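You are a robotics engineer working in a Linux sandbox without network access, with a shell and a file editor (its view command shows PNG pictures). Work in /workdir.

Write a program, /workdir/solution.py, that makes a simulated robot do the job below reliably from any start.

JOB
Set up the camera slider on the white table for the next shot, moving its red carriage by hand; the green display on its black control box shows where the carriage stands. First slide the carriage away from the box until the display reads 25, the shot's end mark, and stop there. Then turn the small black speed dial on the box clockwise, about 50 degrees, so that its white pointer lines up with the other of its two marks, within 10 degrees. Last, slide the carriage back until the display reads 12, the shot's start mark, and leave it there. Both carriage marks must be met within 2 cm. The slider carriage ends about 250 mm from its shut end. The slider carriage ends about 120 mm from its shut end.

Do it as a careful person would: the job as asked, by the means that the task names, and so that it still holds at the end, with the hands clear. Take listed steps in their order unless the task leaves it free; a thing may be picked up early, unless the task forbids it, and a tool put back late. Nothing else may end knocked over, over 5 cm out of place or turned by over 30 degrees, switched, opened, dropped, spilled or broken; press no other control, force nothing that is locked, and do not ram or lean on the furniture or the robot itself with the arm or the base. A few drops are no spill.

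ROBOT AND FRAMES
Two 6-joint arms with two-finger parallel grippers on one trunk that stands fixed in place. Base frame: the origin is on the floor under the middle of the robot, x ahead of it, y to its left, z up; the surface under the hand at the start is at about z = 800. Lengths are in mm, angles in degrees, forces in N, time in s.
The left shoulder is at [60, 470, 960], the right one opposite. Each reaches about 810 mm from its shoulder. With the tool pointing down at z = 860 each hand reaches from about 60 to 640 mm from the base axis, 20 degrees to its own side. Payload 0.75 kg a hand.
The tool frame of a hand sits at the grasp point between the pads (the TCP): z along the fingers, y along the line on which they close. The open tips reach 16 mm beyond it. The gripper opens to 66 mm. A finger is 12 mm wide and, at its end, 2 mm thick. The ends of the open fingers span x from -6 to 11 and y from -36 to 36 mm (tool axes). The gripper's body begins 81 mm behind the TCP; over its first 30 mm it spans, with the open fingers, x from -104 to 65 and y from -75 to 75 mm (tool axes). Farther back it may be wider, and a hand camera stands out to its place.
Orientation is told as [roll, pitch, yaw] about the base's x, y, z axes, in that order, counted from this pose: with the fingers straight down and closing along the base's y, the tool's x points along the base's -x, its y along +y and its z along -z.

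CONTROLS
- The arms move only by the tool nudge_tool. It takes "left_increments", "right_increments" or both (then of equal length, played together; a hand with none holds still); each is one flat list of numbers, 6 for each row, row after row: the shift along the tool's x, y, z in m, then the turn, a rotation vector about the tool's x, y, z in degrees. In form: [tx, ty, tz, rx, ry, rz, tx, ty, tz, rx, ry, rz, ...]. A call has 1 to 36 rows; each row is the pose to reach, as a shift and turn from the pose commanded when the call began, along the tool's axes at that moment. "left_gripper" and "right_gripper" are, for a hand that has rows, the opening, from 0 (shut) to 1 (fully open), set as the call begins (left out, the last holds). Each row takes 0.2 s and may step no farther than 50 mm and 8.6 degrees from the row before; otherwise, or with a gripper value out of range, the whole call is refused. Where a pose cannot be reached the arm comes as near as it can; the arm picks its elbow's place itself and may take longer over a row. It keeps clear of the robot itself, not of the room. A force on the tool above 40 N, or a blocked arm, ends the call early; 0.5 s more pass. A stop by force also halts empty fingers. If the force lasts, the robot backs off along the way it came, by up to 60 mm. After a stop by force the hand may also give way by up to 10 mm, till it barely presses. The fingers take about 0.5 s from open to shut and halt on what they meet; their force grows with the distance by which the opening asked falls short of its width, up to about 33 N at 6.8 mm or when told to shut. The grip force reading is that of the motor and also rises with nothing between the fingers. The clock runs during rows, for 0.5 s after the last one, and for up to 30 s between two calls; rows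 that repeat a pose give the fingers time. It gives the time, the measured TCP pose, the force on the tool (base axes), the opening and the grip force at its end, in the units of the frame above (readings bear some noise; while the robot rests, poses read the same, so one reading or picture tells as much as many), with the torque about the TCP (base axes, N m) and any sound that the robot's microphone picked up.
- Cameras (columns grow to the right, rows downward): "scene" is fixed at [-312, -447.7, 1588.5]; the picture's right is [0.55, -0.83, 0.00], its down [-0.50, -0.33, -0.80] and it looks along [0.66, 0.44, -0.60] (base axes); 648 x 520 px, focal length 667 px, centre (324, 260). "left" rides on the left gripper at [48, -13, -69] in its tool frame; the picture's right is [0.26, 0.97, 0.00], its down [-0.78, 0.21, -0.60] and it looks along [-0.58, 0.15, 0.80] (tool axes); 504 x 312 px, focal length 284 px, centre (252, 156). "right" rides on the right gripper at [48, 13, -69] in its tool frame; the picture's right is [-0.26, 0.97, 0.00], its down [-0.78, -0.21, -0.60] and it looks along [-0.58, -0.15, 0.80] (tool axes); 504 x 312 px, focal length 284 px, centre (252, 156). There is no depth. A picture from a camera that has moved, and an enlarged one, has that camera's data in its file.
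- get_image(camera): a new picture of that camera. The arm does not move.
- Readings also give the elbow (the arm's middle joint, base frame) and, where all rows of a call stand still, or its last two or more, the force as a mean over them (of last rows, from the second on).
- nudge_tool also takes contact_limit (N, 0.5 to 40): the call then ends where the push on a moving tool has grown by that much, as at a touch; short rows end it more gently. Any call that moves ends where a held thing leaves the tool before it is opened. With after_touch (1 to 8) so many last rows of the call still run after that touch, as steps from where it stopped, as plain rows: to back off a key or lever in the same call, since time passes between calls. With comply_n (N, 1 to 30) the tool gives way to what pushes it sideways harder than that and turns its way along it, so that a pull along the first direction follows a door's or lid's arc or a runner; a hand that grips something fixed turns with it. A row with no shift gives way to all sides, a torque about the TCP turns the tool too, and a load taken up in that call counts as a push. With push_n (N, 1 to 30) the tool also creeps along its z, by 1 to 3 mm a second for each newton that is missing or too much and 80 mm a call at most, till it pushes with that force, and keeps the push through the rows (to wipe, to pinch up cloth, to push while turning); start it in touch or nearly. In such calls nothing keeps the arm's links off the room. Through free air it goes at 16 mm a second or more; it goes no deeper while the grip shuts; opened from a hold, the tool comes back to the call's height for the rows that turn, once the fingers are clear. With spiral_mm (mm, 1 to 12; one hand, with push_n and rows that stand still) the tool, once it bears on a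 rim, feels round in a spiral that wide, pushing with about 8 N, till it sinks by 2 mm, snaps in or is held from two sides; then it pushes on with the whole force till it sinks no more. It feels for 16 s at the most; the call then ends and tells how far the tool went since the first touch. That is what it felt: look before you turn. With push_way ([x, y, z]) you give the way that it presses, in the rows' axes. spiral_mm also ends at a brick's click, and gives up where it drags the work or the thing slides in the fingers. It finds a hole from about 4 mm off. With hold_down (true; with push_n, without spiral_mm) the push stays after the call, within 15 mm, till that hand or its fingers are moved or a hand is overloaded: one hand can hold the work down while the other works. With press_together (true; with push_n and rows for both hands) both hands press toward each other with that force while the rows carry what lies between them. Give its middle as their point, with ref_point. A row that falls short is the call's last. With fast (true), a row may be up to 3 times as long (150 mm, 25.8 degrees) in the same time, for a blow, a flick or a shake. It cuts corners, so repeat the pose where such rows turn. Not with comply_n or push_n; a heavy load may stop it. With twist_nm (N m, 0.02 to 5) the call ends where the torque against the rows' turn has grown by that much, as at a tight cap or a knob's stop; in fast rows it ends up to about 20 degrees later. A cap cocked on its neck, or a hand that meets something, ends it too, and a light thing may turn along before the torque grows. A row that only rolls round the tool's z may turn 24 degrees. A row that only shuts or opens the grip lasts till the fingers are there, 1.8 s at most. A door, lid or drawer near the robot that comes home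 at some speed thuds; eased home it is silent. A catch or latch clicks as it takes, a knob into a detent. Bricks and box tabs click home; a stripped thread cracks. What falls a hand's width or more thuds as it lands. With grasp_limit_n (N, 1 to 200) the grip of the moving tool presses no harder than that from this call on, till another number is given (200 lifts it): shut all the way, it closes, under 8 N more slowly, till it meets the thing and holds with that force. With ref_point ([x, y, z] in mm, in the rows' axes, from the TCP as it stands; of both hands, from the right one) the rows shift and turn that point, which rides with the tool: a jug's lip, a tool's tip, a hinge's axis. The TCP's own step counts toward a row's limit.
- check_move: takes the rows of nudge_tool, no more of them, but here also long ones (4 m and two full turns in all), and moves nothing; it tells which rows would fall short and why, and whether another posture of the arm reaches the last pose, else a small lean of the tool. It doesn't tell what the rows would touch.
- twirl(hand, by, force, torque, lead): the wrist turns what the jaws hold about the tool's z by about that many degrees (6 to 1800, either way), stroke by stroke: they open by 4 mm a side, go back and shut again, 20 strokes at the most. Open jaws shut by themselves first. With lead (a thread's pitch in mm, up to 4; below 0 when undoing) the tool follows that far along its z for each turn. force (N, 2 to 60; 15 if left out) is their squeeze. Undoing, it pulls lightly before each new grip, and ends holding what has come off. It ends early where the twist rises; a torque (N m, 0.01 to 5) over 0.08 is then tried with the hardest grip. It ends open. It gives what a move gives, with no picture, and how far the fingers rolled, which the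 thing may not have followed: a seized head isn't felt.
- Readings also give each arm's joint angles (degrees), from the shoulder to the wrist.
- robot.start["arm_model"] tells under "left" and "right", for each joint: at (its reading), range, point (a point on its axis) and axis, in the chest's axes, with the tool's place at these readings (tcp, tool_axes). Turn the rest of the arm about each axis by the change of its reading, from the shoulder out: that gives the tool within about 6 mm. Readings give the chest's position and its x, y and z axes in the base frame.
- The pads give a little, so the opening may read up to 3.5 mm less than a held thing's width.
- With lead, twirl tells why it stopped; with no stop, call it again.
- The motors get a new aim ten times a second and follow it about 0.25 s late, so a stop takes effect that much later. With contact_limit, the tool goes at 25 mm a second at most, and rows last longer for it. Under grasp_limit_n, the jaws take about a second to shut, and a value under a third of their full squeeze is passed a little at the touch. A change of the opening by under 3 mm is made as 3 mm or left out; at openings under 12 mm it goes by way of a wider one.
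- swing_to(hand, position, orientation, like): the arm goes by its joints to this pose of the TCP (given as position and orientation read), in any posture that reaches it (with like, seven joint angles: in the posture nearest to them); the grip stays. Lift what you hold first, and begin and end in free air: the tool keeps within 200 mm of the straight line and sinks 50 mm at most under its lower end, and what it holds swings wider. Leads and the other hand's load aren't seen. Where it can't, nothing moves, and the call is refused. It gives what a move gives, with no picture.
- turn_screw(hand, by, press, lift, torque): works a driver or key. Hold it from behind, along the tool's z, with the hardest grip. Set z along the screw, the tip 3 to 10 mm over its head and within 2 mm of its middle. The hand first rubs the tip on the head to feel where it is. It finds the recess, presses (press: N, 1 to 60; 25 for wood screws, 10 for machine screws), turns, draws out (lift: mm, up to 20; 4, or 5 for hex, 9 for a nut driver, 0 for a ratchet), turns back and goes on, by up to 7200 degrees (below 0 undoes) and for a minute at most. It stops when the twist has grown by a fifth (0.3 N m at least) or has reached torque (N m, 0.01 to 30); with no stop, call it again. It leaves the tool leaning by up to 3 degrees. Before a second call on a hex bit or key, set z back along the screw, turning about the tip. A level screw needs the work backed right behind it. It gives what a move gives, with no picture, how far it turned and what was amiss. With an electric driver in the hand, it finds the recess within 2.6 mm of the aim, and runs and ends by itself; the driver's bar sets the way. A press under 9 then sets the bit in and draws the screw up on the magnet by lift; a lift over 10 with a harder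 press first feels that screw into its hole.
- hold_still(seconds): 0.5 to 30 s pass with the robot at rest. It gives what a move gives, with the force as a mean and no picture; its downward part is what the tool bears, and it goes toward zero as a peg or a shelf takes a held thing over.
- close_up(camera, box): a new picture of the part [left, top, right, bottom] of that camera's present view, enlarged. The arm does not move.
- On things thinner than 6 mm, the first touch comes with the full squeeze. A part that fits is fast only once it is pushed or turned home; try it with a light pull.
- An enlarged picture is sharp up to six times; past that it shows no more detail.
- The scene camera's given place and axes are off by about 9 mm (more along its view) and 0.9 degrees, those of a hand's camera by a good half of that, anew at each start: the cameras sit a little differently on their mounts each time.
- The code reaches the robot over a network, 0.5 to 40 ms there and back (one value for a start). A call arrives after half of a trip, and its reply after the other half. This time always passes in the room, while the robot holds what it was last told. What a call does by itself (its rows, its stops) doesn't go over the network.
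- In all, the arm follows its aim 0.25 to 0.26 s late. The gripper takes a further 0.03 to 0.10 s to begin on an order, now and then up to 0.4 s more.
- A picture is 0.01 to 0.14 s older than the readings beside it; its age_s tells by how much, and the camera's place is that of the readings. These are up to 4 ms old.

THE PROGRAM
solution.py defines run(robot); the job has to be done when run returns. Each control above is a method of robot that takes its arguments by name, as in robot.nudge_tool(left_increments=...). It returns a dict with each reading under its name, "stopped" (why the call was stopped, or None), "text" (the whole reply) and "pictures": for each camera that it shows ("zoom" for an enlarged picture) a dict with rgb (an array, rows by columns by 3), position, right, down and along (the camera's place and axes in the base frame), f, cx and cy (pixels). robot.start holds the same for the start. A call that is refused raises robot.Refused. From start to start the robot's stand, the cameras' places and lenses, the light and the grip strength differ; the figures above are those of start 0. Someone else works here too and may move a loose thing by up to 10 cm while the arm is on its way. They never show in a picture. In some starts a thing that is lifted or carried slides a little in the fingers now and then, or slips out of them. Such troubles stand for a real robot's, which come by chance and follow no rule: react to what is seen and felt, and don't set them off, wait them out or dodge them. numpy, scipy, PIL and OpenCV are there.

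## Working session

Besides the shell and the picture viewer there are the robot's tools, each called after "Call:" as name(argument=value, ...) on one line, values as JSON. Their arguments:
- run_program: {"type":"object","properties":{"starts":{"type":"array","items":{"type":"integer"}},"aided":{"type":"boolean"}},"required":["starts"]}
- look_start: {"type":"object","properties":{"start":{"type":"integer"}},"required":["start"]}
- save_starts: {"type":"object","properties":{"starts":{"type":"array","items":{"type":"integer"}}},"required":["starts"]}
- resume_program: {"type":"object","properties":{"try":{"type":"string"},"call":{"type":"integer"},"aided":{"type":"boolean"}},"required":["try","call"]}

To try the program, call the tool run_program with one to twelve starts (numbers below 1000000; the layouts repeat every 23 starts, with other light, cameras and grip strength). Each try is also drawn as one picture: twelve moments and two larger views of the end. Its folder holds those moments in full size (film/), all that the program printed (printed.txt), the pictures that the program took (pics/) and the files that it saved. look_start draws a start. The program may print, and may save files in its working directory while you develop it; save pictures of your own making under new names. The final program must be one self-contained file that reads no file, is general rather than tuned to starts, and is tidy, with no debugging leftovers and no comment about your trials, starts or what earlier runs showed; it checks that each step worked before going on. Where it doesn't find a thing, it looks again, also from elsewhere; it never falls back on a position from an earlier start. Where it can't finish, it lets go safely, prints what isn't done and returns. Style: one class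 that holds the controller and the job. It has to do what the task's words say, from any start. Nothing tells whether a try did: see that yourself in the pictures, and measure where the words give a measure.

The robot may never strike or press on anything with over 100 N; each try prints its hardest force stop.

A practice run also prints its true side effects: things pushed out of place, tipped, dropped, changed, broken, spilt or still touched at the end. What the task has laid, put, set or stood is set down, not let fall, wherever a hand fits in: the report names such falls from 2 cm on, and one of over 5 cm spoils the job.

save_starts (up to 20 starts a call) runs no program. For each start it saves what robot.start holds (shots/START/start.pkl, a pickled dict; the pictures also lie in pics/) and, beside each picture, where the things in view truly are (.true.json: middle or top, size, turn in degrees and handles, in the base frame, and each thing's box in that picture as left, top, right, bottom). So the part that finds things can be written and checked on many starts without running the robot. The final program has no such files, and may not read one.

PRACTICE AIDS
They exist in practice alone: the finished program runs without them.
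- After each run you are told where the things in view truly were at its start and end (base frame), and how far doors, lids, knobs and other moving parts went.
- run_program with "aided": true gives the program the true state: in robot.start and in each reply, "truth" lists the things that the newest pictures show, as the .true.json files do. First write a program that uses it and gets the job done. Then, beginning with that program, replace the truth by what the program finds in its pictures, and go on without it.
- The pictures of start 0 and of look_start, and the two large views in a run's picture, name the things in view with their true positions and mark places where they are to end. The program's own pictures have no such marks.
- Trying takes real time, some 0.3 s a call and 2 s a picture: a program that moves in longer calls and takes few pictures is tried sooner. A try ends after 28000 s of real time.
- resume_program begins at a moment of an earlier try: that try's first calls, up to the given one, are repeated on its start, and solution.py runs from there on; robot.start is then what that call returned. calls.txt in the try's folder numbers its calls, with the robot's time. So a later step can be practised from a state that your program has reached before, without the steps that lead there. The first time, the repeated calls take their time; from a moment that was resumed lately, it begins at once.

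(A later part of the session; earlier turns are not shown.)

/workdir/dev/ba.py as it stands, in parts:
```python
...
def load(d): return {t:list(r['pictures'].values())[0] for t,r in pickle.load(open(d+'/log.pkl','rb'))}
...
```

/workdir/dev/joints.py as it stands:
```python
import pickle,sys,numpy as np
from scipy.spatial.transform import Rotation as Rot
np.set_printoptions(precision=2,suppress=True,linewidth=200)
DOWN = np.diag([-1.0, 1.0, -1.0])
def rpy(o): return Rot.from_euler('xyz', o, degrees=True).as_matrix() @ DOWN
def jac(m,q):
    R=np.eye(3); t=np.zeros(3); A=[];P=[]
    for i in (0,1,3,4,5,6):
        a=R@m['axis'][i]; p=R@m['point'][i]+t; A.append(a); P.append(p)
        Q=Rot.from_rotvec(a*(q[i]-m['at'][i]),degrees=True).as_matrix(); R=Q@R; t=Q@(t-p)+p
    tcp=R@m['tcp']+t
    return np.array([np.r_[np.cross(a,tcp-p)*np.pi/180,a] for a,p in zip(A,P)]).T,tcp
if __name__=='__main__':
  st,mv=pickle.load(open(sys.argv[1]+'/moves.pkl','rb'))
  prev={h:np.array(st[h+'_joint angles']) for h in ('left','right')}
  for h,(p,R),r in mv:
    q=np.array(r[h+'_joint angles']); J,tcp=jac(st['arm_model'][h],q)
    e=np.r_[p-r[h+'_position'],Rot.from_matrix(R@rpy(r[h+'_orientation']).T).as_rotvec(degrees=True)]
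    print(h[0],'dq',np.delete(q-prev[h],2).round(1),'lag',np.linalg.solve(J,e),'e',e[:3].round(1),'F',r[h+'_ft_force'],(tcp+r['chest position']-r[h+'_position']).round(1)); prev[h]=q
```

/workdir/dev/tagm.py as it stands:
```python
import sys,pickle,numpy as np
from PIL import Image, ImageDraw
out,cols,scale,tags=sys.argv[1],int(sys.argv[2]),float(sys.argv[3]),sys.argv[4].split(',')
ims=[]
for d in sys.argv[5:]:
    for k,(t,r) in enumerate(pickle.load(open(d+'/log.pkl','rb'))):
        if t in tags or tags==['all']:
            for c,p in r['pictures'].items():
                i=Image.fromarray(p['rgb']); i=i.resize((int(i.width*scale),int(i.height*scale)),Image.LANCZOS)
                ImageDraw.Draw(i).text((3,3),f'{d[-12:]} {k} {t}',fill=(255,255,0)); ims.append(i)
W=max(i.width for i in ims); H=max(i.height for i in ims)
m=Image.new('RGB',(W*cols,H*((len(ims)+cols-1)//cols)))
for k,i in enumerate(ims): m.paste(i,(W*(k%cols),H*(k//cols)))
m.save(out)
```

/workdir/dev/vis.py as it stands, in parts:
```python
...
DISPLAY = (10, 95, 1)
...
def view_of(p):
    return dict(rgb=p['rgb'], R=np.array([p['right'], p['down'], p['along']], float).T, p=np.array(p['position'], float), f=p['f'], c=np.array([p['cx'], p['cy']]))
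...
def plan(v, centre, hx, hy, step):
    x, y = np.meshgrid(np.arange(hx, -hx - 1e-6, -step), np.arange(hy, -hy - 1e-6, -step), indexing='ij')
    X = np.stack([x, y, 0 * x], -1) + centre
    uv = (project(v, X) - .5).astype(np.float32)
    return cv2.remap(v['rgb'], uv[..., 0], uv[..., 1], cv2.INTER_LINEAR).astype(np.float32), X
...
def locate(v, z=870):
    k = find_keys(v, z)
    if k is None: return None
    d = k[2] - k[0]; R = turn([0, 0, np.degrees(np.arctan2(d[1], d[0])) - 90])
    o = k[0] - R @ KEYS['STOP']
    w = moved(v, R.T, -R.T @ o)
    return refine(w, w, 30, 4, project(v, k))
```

Call:
run_program(starts=[4], aided=true)

```text
start 4: the program crashed; ended at 24 s after 23 calls; force stops 0; side effects: none; picture: runs/009_start4/film.png
truly, at the start (base frame, mm): slider carriage middle [329.0, -60.0, 870.0], slid to 40.0 (shut 0.0, open 600.0); camera slider speed dial middle [355.0, 95.0, 871.0], turned to 0.0 degrees (shut 0.0, open 50.0); camera slider stop key middle [280.0, 95.0, 867.0], slid to -0.0 (shut 0.0, open 3.0); camera slider far end key middle [280.0, 155.0, 867.0], slid to -0.0 (shut 0.0, open 3.0); camera slider start end key middle [280.0, 210.0, 867.0], slid to -0.0 (shut 0.0, open 3.0)
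truly, at the end (base frame, mm): slider carriage middle [329.0, -60.0, 870.0], slid to 40.0 (shut 0.0, open 600.0); camera slider speed dial middle [355.0, 95.0, 871.0], turned to 0.0 degrees (shut 0.0, open 50.0); camera slider stop key middle [280.0, 95.0, 867.0], slid to -0.0 (shut 0.0, open 3.0); camera slider far end key middle [280.0, 155.0, 867.0], slid to -0.0 (shut 0.0, open 3.0); camera slider start end key middle [280.0, 210.0, 867.0], slid to -0.0 (shut 0.0, open 3.0)
truly, parts that move: slider carriage slides from 0 (shut) to 600 (open) mm: 40 at the start, 40 to 40 on the way, 40 at the end; camera slider speed dial turns from 0 (shut) to 50 (open) degrees: 0 at the start, 0 to 0 on the way, 0 at the end; camera slider stop key slides from 0 (shut) to 3 (open) mm: -0 at the start, -0 to -0 on the way, -0 at the end; camera slider far end key slides from 0 (shut) to 3 (open) mm: -0 at the start, -0 to -0 on the way, -0 at the end; camera slider start end key slides from 0 (shut) to 3 (open) mm: -0 at the start, -0 to -0 on the way, -0 at the end
0.14, -0.11] w0.0 g18.8 {'iage': 40.0, 'dial': 0.0, ' key': -0.0} 
  t17.4 r tip[-49.9 -85.3 -11.6] rpy[-15.  -24.2  -0.1] lag[-2.7 -1.3 -6.2] F[2.2, 7.9, 5.1] M[-0.33, -0.01, -0.09] w0.0 g19.5 {'iage': 40.0, 'dial': 0.0, ' key': -0.0} 
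  t18.4 r tip[-51.5 -89.  -19.9] rpy[-16.1 -23.7   0.7] lag[-1.2 -0.9  1.7] F[5.8, 20.2, 6.0] M[0.07, 0.22, -0.03] w0.0 g18.9 {'iage': 40.0, 'dial': 0.0, ' key': -0.0} 
  t19.3 r tip[-51.4 -89.5 -20.2] rpy[-16.  -23.8   0.5] lag[0.1 0.2 9.9] F[5.9, 17.3, 0.1] M[-0.17, -0.03, -0.04] w0.0 g19.0 {'iage': 40.0, 'dial': 0.0, ' key': -0.0} 
  t20.2 r tip[-50.9 -90.  -20.3] rpy[-15.9 -23.6   0.2] lag[ 1.1  1.7 18.2] F[2.9, 7.8, -5.7] M[0.15, -0.15, 0.15] w0.0 g18.2 {'iage': 40.0, 'dial': 0.0, ' key': -0.0} 
  t21.1 r tip[-50.9 -88.6 -15.1] rpy[-15.  -23.7   0. ] lag[ 2.   1.8 21.3] F[9.1, 30.7, -3.9] M[-0.28, -0.07, -0.08] w0.0 g18.9 {'iage': 40.0, 'dial': 0.0, ' key': -0.0} 
  t22.0 r tip[-50.  -89.6 -13.7] rpy[-15.4 -23.8   0.2] lag[ 2.   2.8 23. ] F[-1.9, -5.4, -8.8] M[0.37, 0.03, 0.1] w0.0 g19.0 {'iage': 40.0, 'dial': 0.0, ' key': -0.0} 
  t22.9 r tip[-49.8 -90.3 -10. ] rpy[-14.5 -24.2  -0.4] lag[ 1.8  1.6 21. ] F[12.0, 35.9, -1.8] M[-0.27, 0.16, -0.15] w0.0 g18.9 {'iage': 40.0, 'dial': 0.0, ' key': -0.0} 
  t23.8 r tip[-50.4 -97.9 -10.6] rpy[-15. -24.   0.] lag[ 2.2  2.  19.6] F[11.3, 34.2, -2.0] M[-0.31, 0.19, -0.11] w0.0 g19.0 {'iage': 40.0, 'dial': 0.0, ' key': -0.0} 
Traceback (most recent call last):
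  File "solution.py", line 336, in run
    try: job(j)
         ~~~^^^
  File "solution.py", line 376, in job
    push(j, park, 40, 250, -1)
    ~~~~^^^^^^^^^^^^^^^^^^^^^^
  File "solution.py", line 358, in push
    if stride > 10: j.tag = 'disp'; j.picture('left', disp)
                                    ~~~~~~~~~^^^^^^^^^^^^^^
  File "solution.py", line 308, in picture
    reply = s.robot.get_image(camera=camera) if box is None else s.robot.close_up(camera=camera, box=box)
                                                                 ~~~~~~~~~~~~~~~~^^^^^^^^^^^^^^^^^^^^^^^^
Refused: 518 is not a number from 0 to 504
```

```bash
cd /workdir; head -30 runs/009_start4/printed.txt | cut -c1-200; python - <<'E'
import pickle,sys
sys.path.insert(0,'dev')
from joints import *
L=pickle.load(open('runs/009_start4/log.pkl','rb'))
for t,r in L: print(t,r['read']['right_joint angles'],r['read']['right_position'],r['read']['right_elbow'])
L=pickle.load(open('runs/008_start1/log.pkl','rb'))
st=pickle.load(open('shots/1/start.pkl','rb'))
for t,r in L:
    if t in('disp','look'):
        rd=r['read']; J,_=jac(st['arm_model']['right'],rd['right_joint angles'])
        W=np.r_[rd['right_ft_force'],np.array(rd['right_moment'])*1000*np.pi/180]
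        print(t,rd['right_joint angles'],rd['right_ft_force'],(J.T@W)*180/np.pi/1000)
E
```

```text
  t1.6 r tip[  24.5 -272.2  191.9] rpy[ 0.1 -9.6 -0.1] lag[ 5.5  2.1 -1.9] F[-15.2, -13.5, -8.4] M[-0.11, 0.32, -0.07] w66.1 g0.1 {'iage': 40.0, 'dial': 0.0, ' key': -0.0} 
calibrate right [4.  0.9 1.3] [1. 1.] [ 0.2  1.  -0.2 -0.9]
  t3.3 l tip[-29.4  58.4 183.3] rpy[  0.1 -13.9 -24.9] lag[-0.6  1.6  6.7] F[10.7, -12.4, 5.9] M[0.33, 0.2, 0.06] w66.1 g0.0 {'iage': 40.0, 'dial': 0.0, ' key': -0.0} 
calibrate left [ 6.2 -0.6 -3.7] [1. 1.] [0. 0. 0. 0.]
  t6.2 l tip[-17.9 228.  164.5] rpy[  -0.6   -0.6 -100. ] lag[-2.1  2.   5.5] F[12.5, -6.2, 1.9] M[-0.14, -0.36, 0.03] w66.1 g0.1 {'iage': 40.0, 'dial': 0.0, ' key': -0.0} 
sight left ['STOP', 'B', 'A', 0, 2, 3] E [-1.2  0.2 -1.9] d [-352.7 -106.3 -859.4] tip [  7.6 236.5 165.1] ptr (array([ 5.7,  2.2, 24. ]), np.float64(28.82097500743547), np.float64(25.240000000000002)
  t9.7 r tip[ -40.1 -162.8  142. ] rpy[-12.3   0.1  89.5] lag[ 0.2  2.8 -2. ] F[-10.6, -19.4, -6.2] M[-0.18, 0.05, -0.1] w66.1 g0.1 {'iage': 40.0, 'dial': 0.0, ' key': -0.0} 
sight right [] E [0.  0.  0.7] d [-378.2 -114.8 -860. ] tip [ -40.1 -162.8  142. ] ptr None
  t13.1 r tip[-49.7 -87.8  97.4] rpy[  0.1 -24.    0. ] lag[-0.3  2.3 -2.4] F[-8.7, -26.2, -6.3] M[0.33, -0.02, 0.15] w0.0 g18.7 {'iage': 40.0, 'dial': 0.0, ' key': -0.0} 
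  t15.0 r tip[-48.1 -86.1  15.8] rpy[-14.9 -24.1  -0.2] lag[-1.9  0.7 -0.8] F[-11.5, -33.5, -2.3] M[0.33, -0.02, 0.14] w0.0 g18.9 {'iage': 40.0, 'dial': 0.0, ' key': -0.0} 
  t16.5 r tip[-49.3 -83.7  -5. ] rpy[-14.5 -24.4  -0.3] lag[-2.7 -1.1 -5.8] F[3.0, 7.2, 6.4] M[-0.36, 0.14, -0.11] w0.0 g18.8 {'iage': 40.0, 'dial': 0.0, ' key': -0.0} 
  t17.4 r tip[-49.9 -85.3 -11.6] rpy[-15.  -24.2  -0.1] lag[-2.7 -1.3 -6.2] F[2.2, 7.9, 5.1] M[-0.33, -0.01, -0.09] w0.0 g19.5 {'iage': 40.0, 'dial': 0.0, ' key': -0.0} 
  t18.4 r tip[-51.5 -89.  -19.9] rpy[-16.1 -23.7   0.7] lag[-1.2 -0.9  1.7] F[5.8, 20.2, 6.0] M[0.07, 0.22, -0.03] w0.0 g18.9 {'iage': 40.0, 'dial': 0.0, ' key': -0.0} 
  t19.3 r tip[-51.4 -89.5 -20.2] rpy[-16.  -23.8   0.5] lag[0.1 0.2 9.9] F[5.9, 17.3, 0.1] M[-0.17, -0.03, -0.04] w0.0 g19.0 {'iage': 40.0, 'dial': 0.0, ' key': -0.0} 
  t20.2 r tip[-50.9 -90.  -20.3] rpy[-15.9 -23.6   0.2] lag[ 1.1  1.7 18.2] F[2.9, 7.8, -5.7] M[0.15, -0.15, 0.15] w0.0 g18.2 {'iage': 40.0, 'dial': 0.0, ' key': -0.0} 
  t21.1 r tip[-50.9 -88.6 -15.1] rpy[-15.  -23.7   0. ] lag[ 2.   1.8 21.3] F[9.1, 30.7, -3.9] M[-0.28, -0.07, -0.08] w0.0 g18.9 {'iage': 40.0, 'dial': 0.0, ' key': -0.0} 
  t22.0 r tip[-50.  -89.6 -13.7] rpy[-15.4 -23.8   0.2] lag[ 2.   2.8 23. ] F[-1.9, -5.4, -8.8] M[0.37, 0.03, 0.1] w0.0 g19.0 {'iage': 40.0, 'dial': 0.0, ' key': -0.0} 
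  t22.9 r tip[-49.8 -90.3 -10. ] rpy[-14.5 -24.2  -0.4] lag[ 1.8  1.6 21. ] F[12.0, 35.9, -1.8] M[-0.27, 0.16, -0.15] w0.0 g18.9 {'iage': 40.0, 'dial': 0.0, ' key': -0.0} 
  t23.8 r tip[-50.4 -97.9 -10.6] rpy[-15. -24.   0.] lag[ 2.2  2.  19.6] F[11.3, 34.2, -2.0] M[-0.31, 0.19, -0.11] w0.0 g19.0 {'iage': 40.0, 'dial': 0.0, ' key': -0.0} 
Traceback (most recent call last):
  File "solution.py", line 336, in run
    try: job(j)
         ~~~^^^
  File "solution.py", line 376, in job
    push(j, park, 40, 250, -1)
    ~~~~^^^^^^^^^^^^^^^^^^^^^^
cal [44.9, 15.5, 0.0, 68.4, -6.8, 89.4, 45.3] [401.9, -162.7, 1068.3] [157.1, -373.0, 1233.0]
cal [44.9, 15.5, 0.0, 68.3, -6.8, 89.3, 45.3] [402.4, -162.6, 1068.7] [157.1, -373.0, 1233.0]
park [44.8, 15.5, 0.0, 68.2, -6.8, 89.3, 45.3] [403.0, -162.2, 1069.1] [157.9, -373.0, 1233.1]
park [44.8, 15.5, 0.0, 68.2, -6.8, 89.3, 45.3] [403.0, -162.2, 1069.1] [157.9, -373.0, 1233.1]
look [61.3, 25.4, 0.0, 63.2, -11.0, 85.9, -27.3] [334.1, -48.3, 1017.6] [148.0, -310.0, 1204.8]
near [71.2, 57.5, 0.0, 38.5, -27.1, 91.9, 76.2] [326.0, 29.4, 864.1] [151.8, -200.0, 1071.0]
near [71.2, 57.5, 0.0, 38.5, -27.1, 91.9, 76.2] [326.0, 29.4, 864.1] [151.8, -200.0, 1071.0]
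look [62.2, 19.5, 0.0, 70.8, -12.9, 88.6, -27.8] [-8.5, -17.0, -6.4] [-1.12  1.92  5.92  0.2   4.07  0.02]
look [62.2, 19.5, 0.0, 70.8, -12.9, 88.6, -27.8] [-8.5, -17.0, -6.4] [-1.12  1.92  5.92  0.2   4.07  0.02]
look [66.0, 32.2, 0.0, 58.3, -19.6, 99.7, -26.2] [-9.2, -22.8, -7.3] [-1.97  2.26  6.18  0.47  4.21  0.03]
look [66.0, 32.2, 0.0, 58.3, -19.6, 99.7, -26.2] [-9.2, -22.8, -7.3] [-1.97  2.26  6.18  0.47  4.21  0.03]
look [58.8, 28.2, 0.0, 64.6, -2.8, 90.7, -33.3] [12.5, 22.6, 3.9] [ 0.7  -0.94 -6.28  0.03 -4.74  0.03]
look [58.8, 28.2, 0.0, 64.6, -2.8, 90.7, -33.3] [12.5, 22.6, 3.9] [ 0.7  -0.94 -6.28  0.03 -4.74  0.03]
look [47.0, 4.7, 0.0, 92.6, -2.6, 85.0, -45.2] [12.0, 14.0, 4.6] [ 0.42 -0.32 -5.35  0.01 -3.28  0.02]
look [47.0, 4.7, 0.0, 92.6, -2.6, 85.0, -45.2] [12.0, 14.0, 4.6] [ 0.42 -0.32 -5.35  0.01 -3.28  0.02]
look [40.3, -2.7, 0.0, 101.5, 9.6, 74.1, -54.4] [12.2, 11.4, 4.5] [-0.17 -0.27 -5.12  0.25 -3.04 -0.02]
look [40.3, -2.7, 0.0, 101.5, 9.6, 74.1, -54.4] [12.2, 11.4, 4.5] [-0.17 -0.27 -5.12  0.25 -3.04 -0.02]
look [24.0, -13.6, 0.0, 112.3, 2.6, 79.7, -69.1] [12.5, 6.5, 2.5] [ 0.05 -0.22 -4.55  0.35 -3.18  0.06]
look [24.0, -13.6, 0.0, 112.3, 2.6, 79.7, -69.1] [12.5, 6.5, 2.5] [ 0.05 -0.22 -4.55  0.35 -3.18  0.06]
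look [16.5, -15.6, 0.0, 114.6, 12.6, 78.8, -78.3] [12.8, 5.3, 4.6] [-0.08 -0.11 -4.42  0.42 -2.44 -0.03]
look [16.5, -15.6, 0.0, 114.6, 12.6, 78.8, -78.3] [12.8, 5.3, 4.6] [-0.08 -0.11 -4.42  0.42 -2.44 -0.03]
look [16.2, -16.4, 0.0, 103.3, 12.9, 91.0, -76.1] [-0.5, 1.1, -8.6] [ 0.32  2.03  2.32 -0.26 -0.25 -0.06]
look [16.2, -16.4, 0.0, 103.3, 12.9, 91.0, -76.1] [-0.5, 1.1, -8.6] [ 0.32  2.03  2.32 -0.26 -0.25 -0.06]
look [64.5, 23.4, 0.0, 70.8, -14.0, 86.4, -26.6] [-8.2, -18.8, -6.8] [-1.18  2.16  6.13  0.36  3.74 -0.06]
look [64.5, 23.4, 0.0, 70.8, -14.0, 86.4, -26.6] [-8.2, -18.8, -6.8] [-1.18  2.16  6.13  0.36  3.74 -0.06]
disp [68.5, 52.3, 0.0, 50.2, -18.9, 90.1, 69.4] [12.0, 31.9, -0.9] [ 2.29 -2.97 -7.87 -0.21 -6.25  0.03]
disp [68.0, 49.4, 0.0, 54.4, -18.9, 88.7, 69.7] [10.9, 31.3, -7.0] [ 2.83  0.42 -6.42  0.18 -6.42  0.06]
disp [67.6, 47.2, 0.0, 56.9, -19.2, 87.4, 69.8] [11.1, 31.0, -4.0] [ 2.82 -0.9  -7.21  0.11 -6.32  0.03]
disp [67.6, 46.3, 0.0, 58.5, -19.5, 86.3, 70.0] [11.1, 31.8, -4.5] [ 3.01 -0.64 -7.32  0.25 -6.42  0.03]
disp [67.3, 45.2, 0.0, 60.5, -19.4, 85.5, 70.1] [11.4, 30.0, -3.7] [ 2.57 -0.95 -7.32 -0.26 -6.12  0.01]
disp [67.2, 44.6, 0.0, 61.7, -19.4, 85.2, 70.2] [11.9, 29.6, -2.2] [ 2.19 -1.68 -7.71 -0.2  -5.99  0.03]
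disp [66.8, 42.6, 0.0, 65.4, -19.5, 83.4, 70.5] [12.4, 28.6, -1.6] [ 1.82 -1.94 -7.96 -0.4  -5.83  0.05]
disp [65.8, 38.2, 0.0, 73.3, -19.7, 79.2, 70.5] [10.6, 26.6, -1.0] [ 2.32 -1.98 -7.9  -0.21 -5.32  0.03]
disp [64.8, 35.5, 0.0, 78.3, -19.8, 77.3, 70.5] [9.0, 24.4, 0.0] [ 2.55 -2.25 -7.68 -0.1  -4.79  0.08]
disp [63.9, 31.6, 0.0, 85.2, -20.7, 73.8, 70.6] [7.7, 21.9, 0.5] [ 2.58 -2.14 -7.21 -0.06 -4.2   0.05]
disp [63.0, 28.9, 0.0, 90.0, -21.4, 71.6, 71.0] [7.2, 20.7, 3.1] [ 2.52 -3.1  -7.56 -0.11 -3.81  0.1 ]
disp [61.5, 26.2, 0.0, 95.1, -21.5, 69.1, 70.6] [5.7, 20.4, 4.2] [ 3.11 -3.53 -7.77  0.11 -3.69  0.13]
disp [60.0, 23.4, 0.0, 99.9, -22.0, 66.8, 70.2] [5.0, 19.2, 4.0] [ 3.12 -3.18 -7.3   0.23 -3.36  0.15]
disp [58.7, 21.2, 0.0, 103.9, -22.8, 65.1, 69.4] [3.8, 18.5, 2.9] [ 3.45 -2.52 -6.64  0.34 -3.13  0.08]
disp [57.2, 18.4, 0.0, 108.6, -23.7, 62.6, 69.0] [0.5, 12.3, -0.3] [ 3.06 -1.02 -3.88  0.53 -2.34  0.02]
disp [56.4, 17.6, 0.0, 109.9, -23.7, 62.3, 68.8] [3.7, 18.2, 0.4] [ 3.55 -1.59 -6.15  0.51 -3.26  0.08]
disp [56.1, 17.0, 0.0, 110.8, -23.9, 61.6, 68.7] [2.2, 18.1, 0.9] [ 3.78 -1.61 -5.86  0.89 -3.03  0.18]
disp [55.6, 16.6, 0.0, 111.5, -24.1, 61.4, 68.4] [4.3, 18.4, -1.0] [ 3.42 -1.1  -6.01  0.62 -3.35  0.14]
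disp [56.4, 6.7, 0.0, 95.4, -15.7, 78.6, 57.6] [-0.5, -0.9, -9.6] [ 0.    3.32  2.72  0.41 -0.19  0.01]
```

```bash
cd /workdir; python dev/tagm.py a.png 3 0.8 all runs/009_start4
```

```text
(no output)
```

View /workdir/a.png

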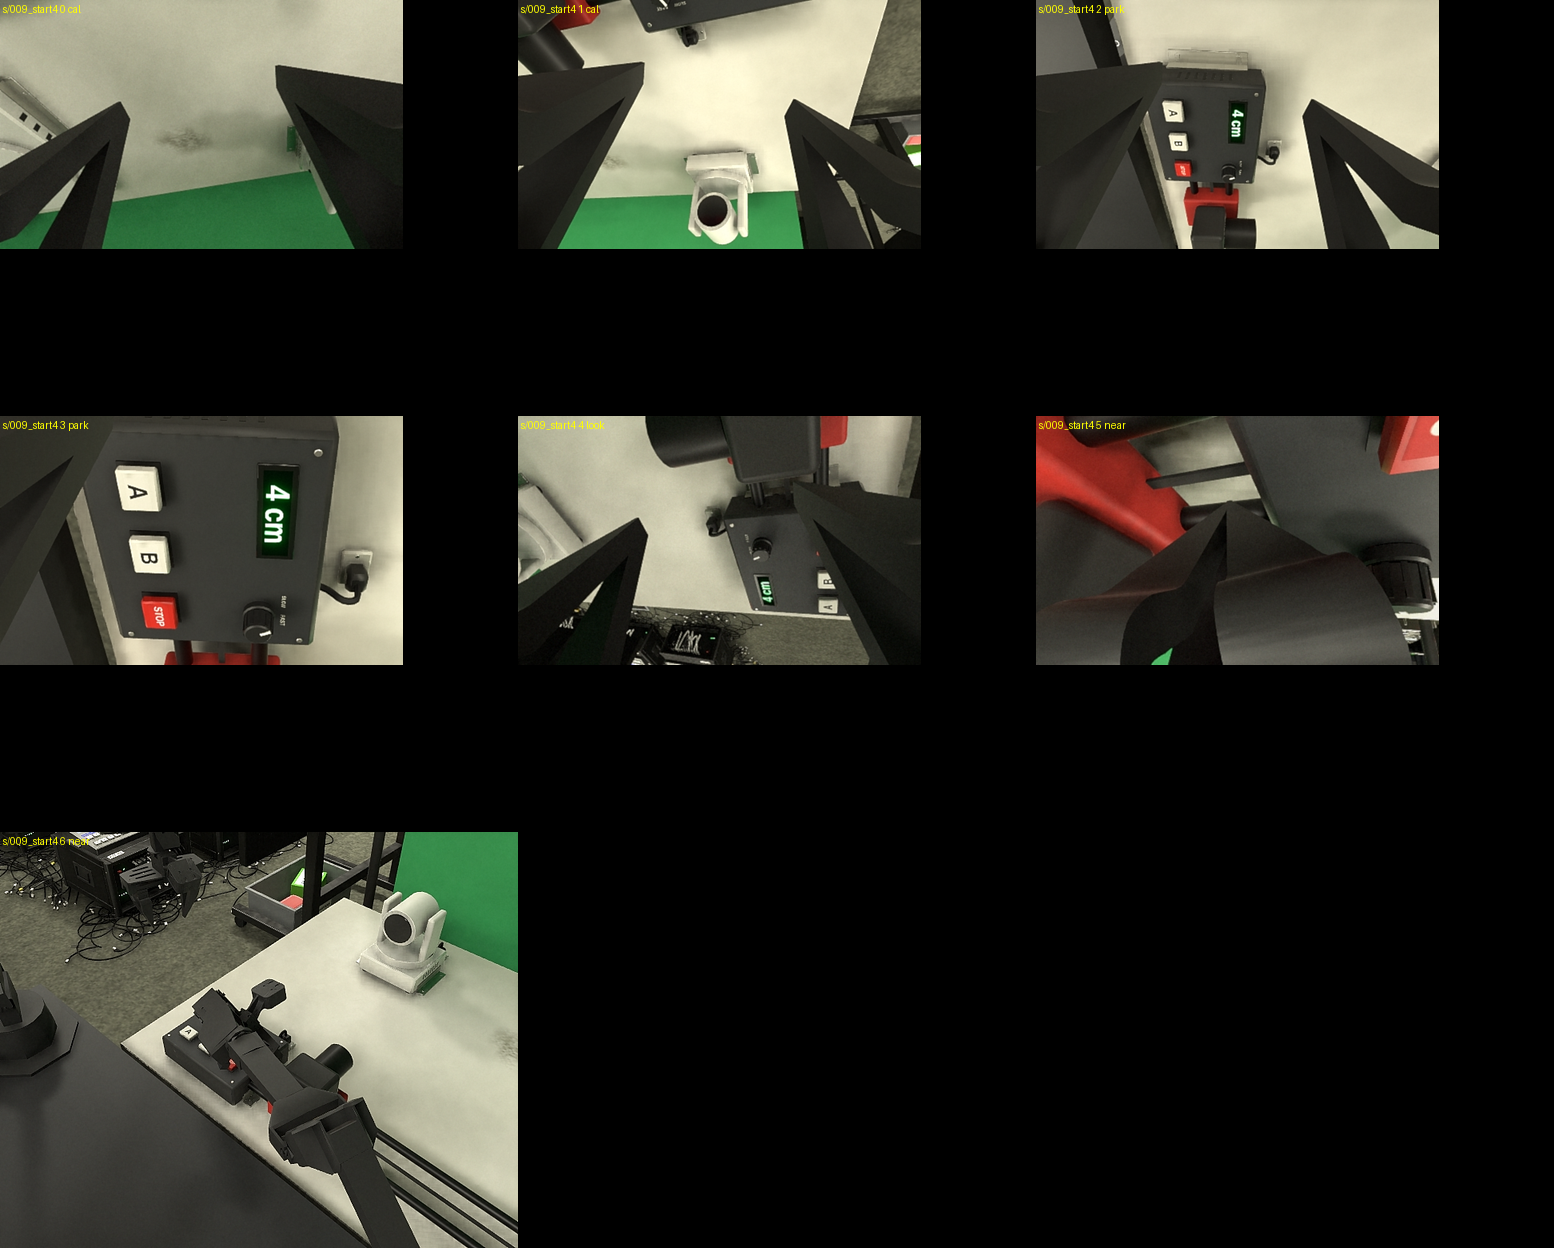

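```bash
cd /workdir; cat > dev/t7.py <<'E'
import sys,pickle,glob; sys.path.insert(0,'dev')
from vis import *
from PIL import Image
L=pickle.load(open('runs/008_start1/log.pkl','rb'))
v=[locate(view_of(r['pictures']['left'])) for t,r in L if t=='park'][1][0]
ims=[]
for t,r in L:
    if t=='disp':
        w=dict(view_of(r['pictures']['left']),R=v['R'],p=v['p'])
        img,X=plan(w,DISPLAY,14,38,.2); m=img[...,1]>130; P=X[m]
        print(r['now']['iage'],P.min(0),P.max(0))
        ims.append(img.astype(np.uint8))
ims=ims[:20]
Image.fromarray(np.vstack([np.hstack(ims[i:i+4]) for i in range(0,20,4)])).save('a.png')
E
python dev/t7.py
```

```text
Traceback (most recent call last):
  File "/workdir/dev/t7.py", line 5, in <module>
    v=[locate(view_of(r['pictures']['left'])) for t,r in L if t=='park'][1][0]
                      ~~~~~~~~~~~~~^^^^^^^^
KeyError: 'left'
```

View /workdir/a.png

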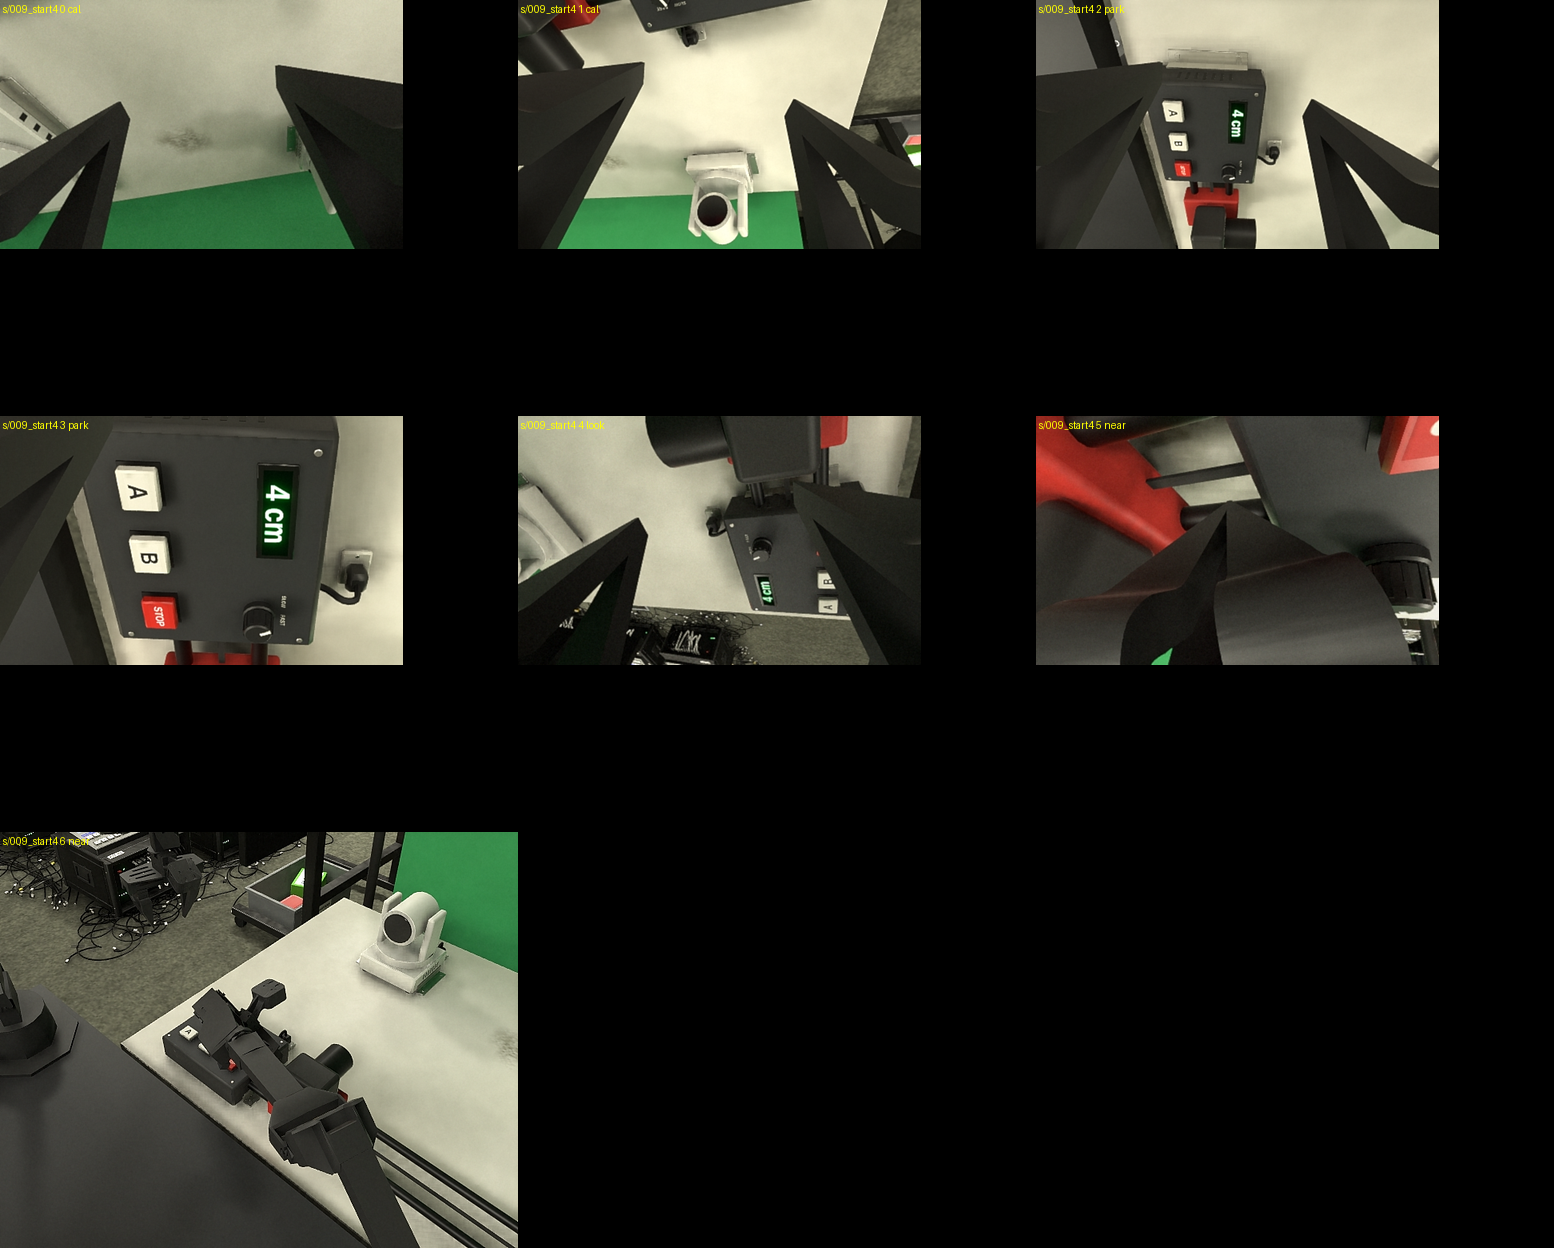

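```bash
cd /workdir; sed -i "s/r\['pictures'\]\['left'\]/next(iter(r['pictures'].values()))/g" dev/t7.py; python dev/t7.py
```

```text
41.0 [ 2.8 71.6  1. ] [ 17.8 118.6   1. ]
49.6 [ 2.6 71.   1. ] [ 17.8 118.8   1. ]
52.8 [ 2.6 71.2  1. ] [ 17.8 119.    1. ]
54.9 [ 2.6 71.2  1. ] [ 17.8 119.    1. ]
60.3 [ 2.6 72.   1. ] [ 17.6 118.8   1. ]
64.5 [ 2.6 72.2  1. ] [ 17.6 118.8   1. ]
73.7 [ 3.6 71.8  1. ] [ 18.6 119.4   1. ]
94.7 [ 3.6 72.6  1. ] [ 18.4 119.4   1. ]
112.4 [ 3.4 66.6  1. ] [ 18.6 124.4   1. ]
134.3 [ 3.6 66.8  1. ] [ 18.6 124.2   1. ]
152.3 [ 3.6 66.8  1. ] [ 18.4 124.4   1. ]
173.6 [ 3.4 66.8  1. ] [ 18.4 124.6   1. ]
194.5 [-1.6 67.   1. ] [ 18.4 124.4   1. ]
214.6 [ 3.4 67.2  1. ] [ 18.2 125.    1. ]
235.1 [-1.6 67.2  1. ] [ 18.2 125.    1. ]
243.0 [-1.6 67.4  1. ] [ 18.2 125.    1. ]
246.7 [ 3.4 67.4  1. ] [ 18.2 125.    1. ]
251.6 [-1.6 67.4  1. ] [ 18.2 125.    1. ]
251.8 [ 3.2 67.6  1. ] [ 18.2 125.4   1. ]Traceback (most recent call last):
  File "/workdir/dev/t7.py", line 14, in <module>
    Image.fromarray(np.vstack([np.hstack(ims[i:i+4]) for i in range(0,20,4)])).save('a.png')
                    ~~~~~~~~~^^^^^^^^^^^^^^^^^^^^^^^^^^^^^^^^^^^^^^^^^^^^^^^^
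    return _nx.concatenate(arrs, 0, dtype=dtype, casting=casting)
           ~~~~~~~~~~~~~~~^^^^^^^^^^^^^^^^^^^^^^^^^^^^^^^^^^^^^^^
ValueError: all the input array dimensions except for the concatenation axis must match exactly, but along dimension 1, the array at index 0 has size 1524 and the array at index 4 has size 1143
```

View /workdir/a.png

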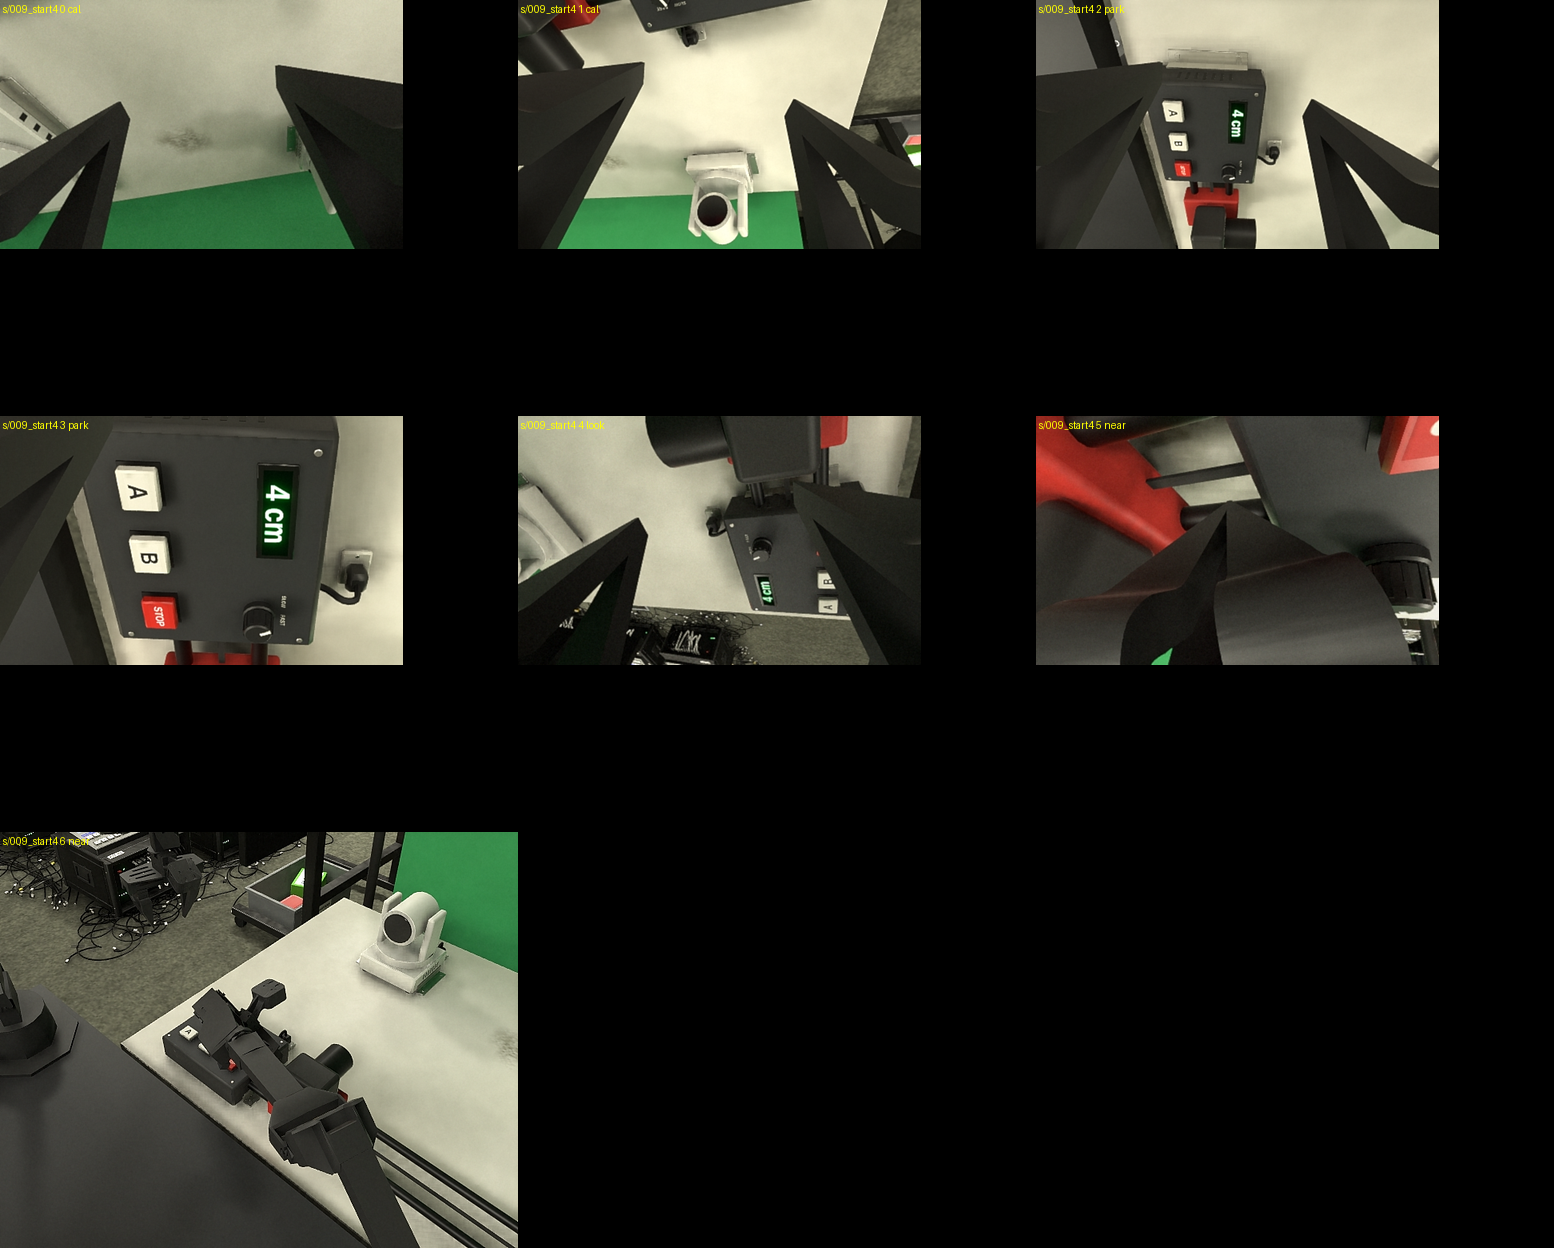

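```bash
cd /workdir; rm a.png; sed -i 's/ims=ims\[:20\]/ims=(ims+ims)[:20]/' dev/t7.py; python dev/t7.py >/dev/null; ls -la a.png
```

```text
-rw-r--r-- 1 agent agent 1154090 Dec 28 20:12 a.png
```

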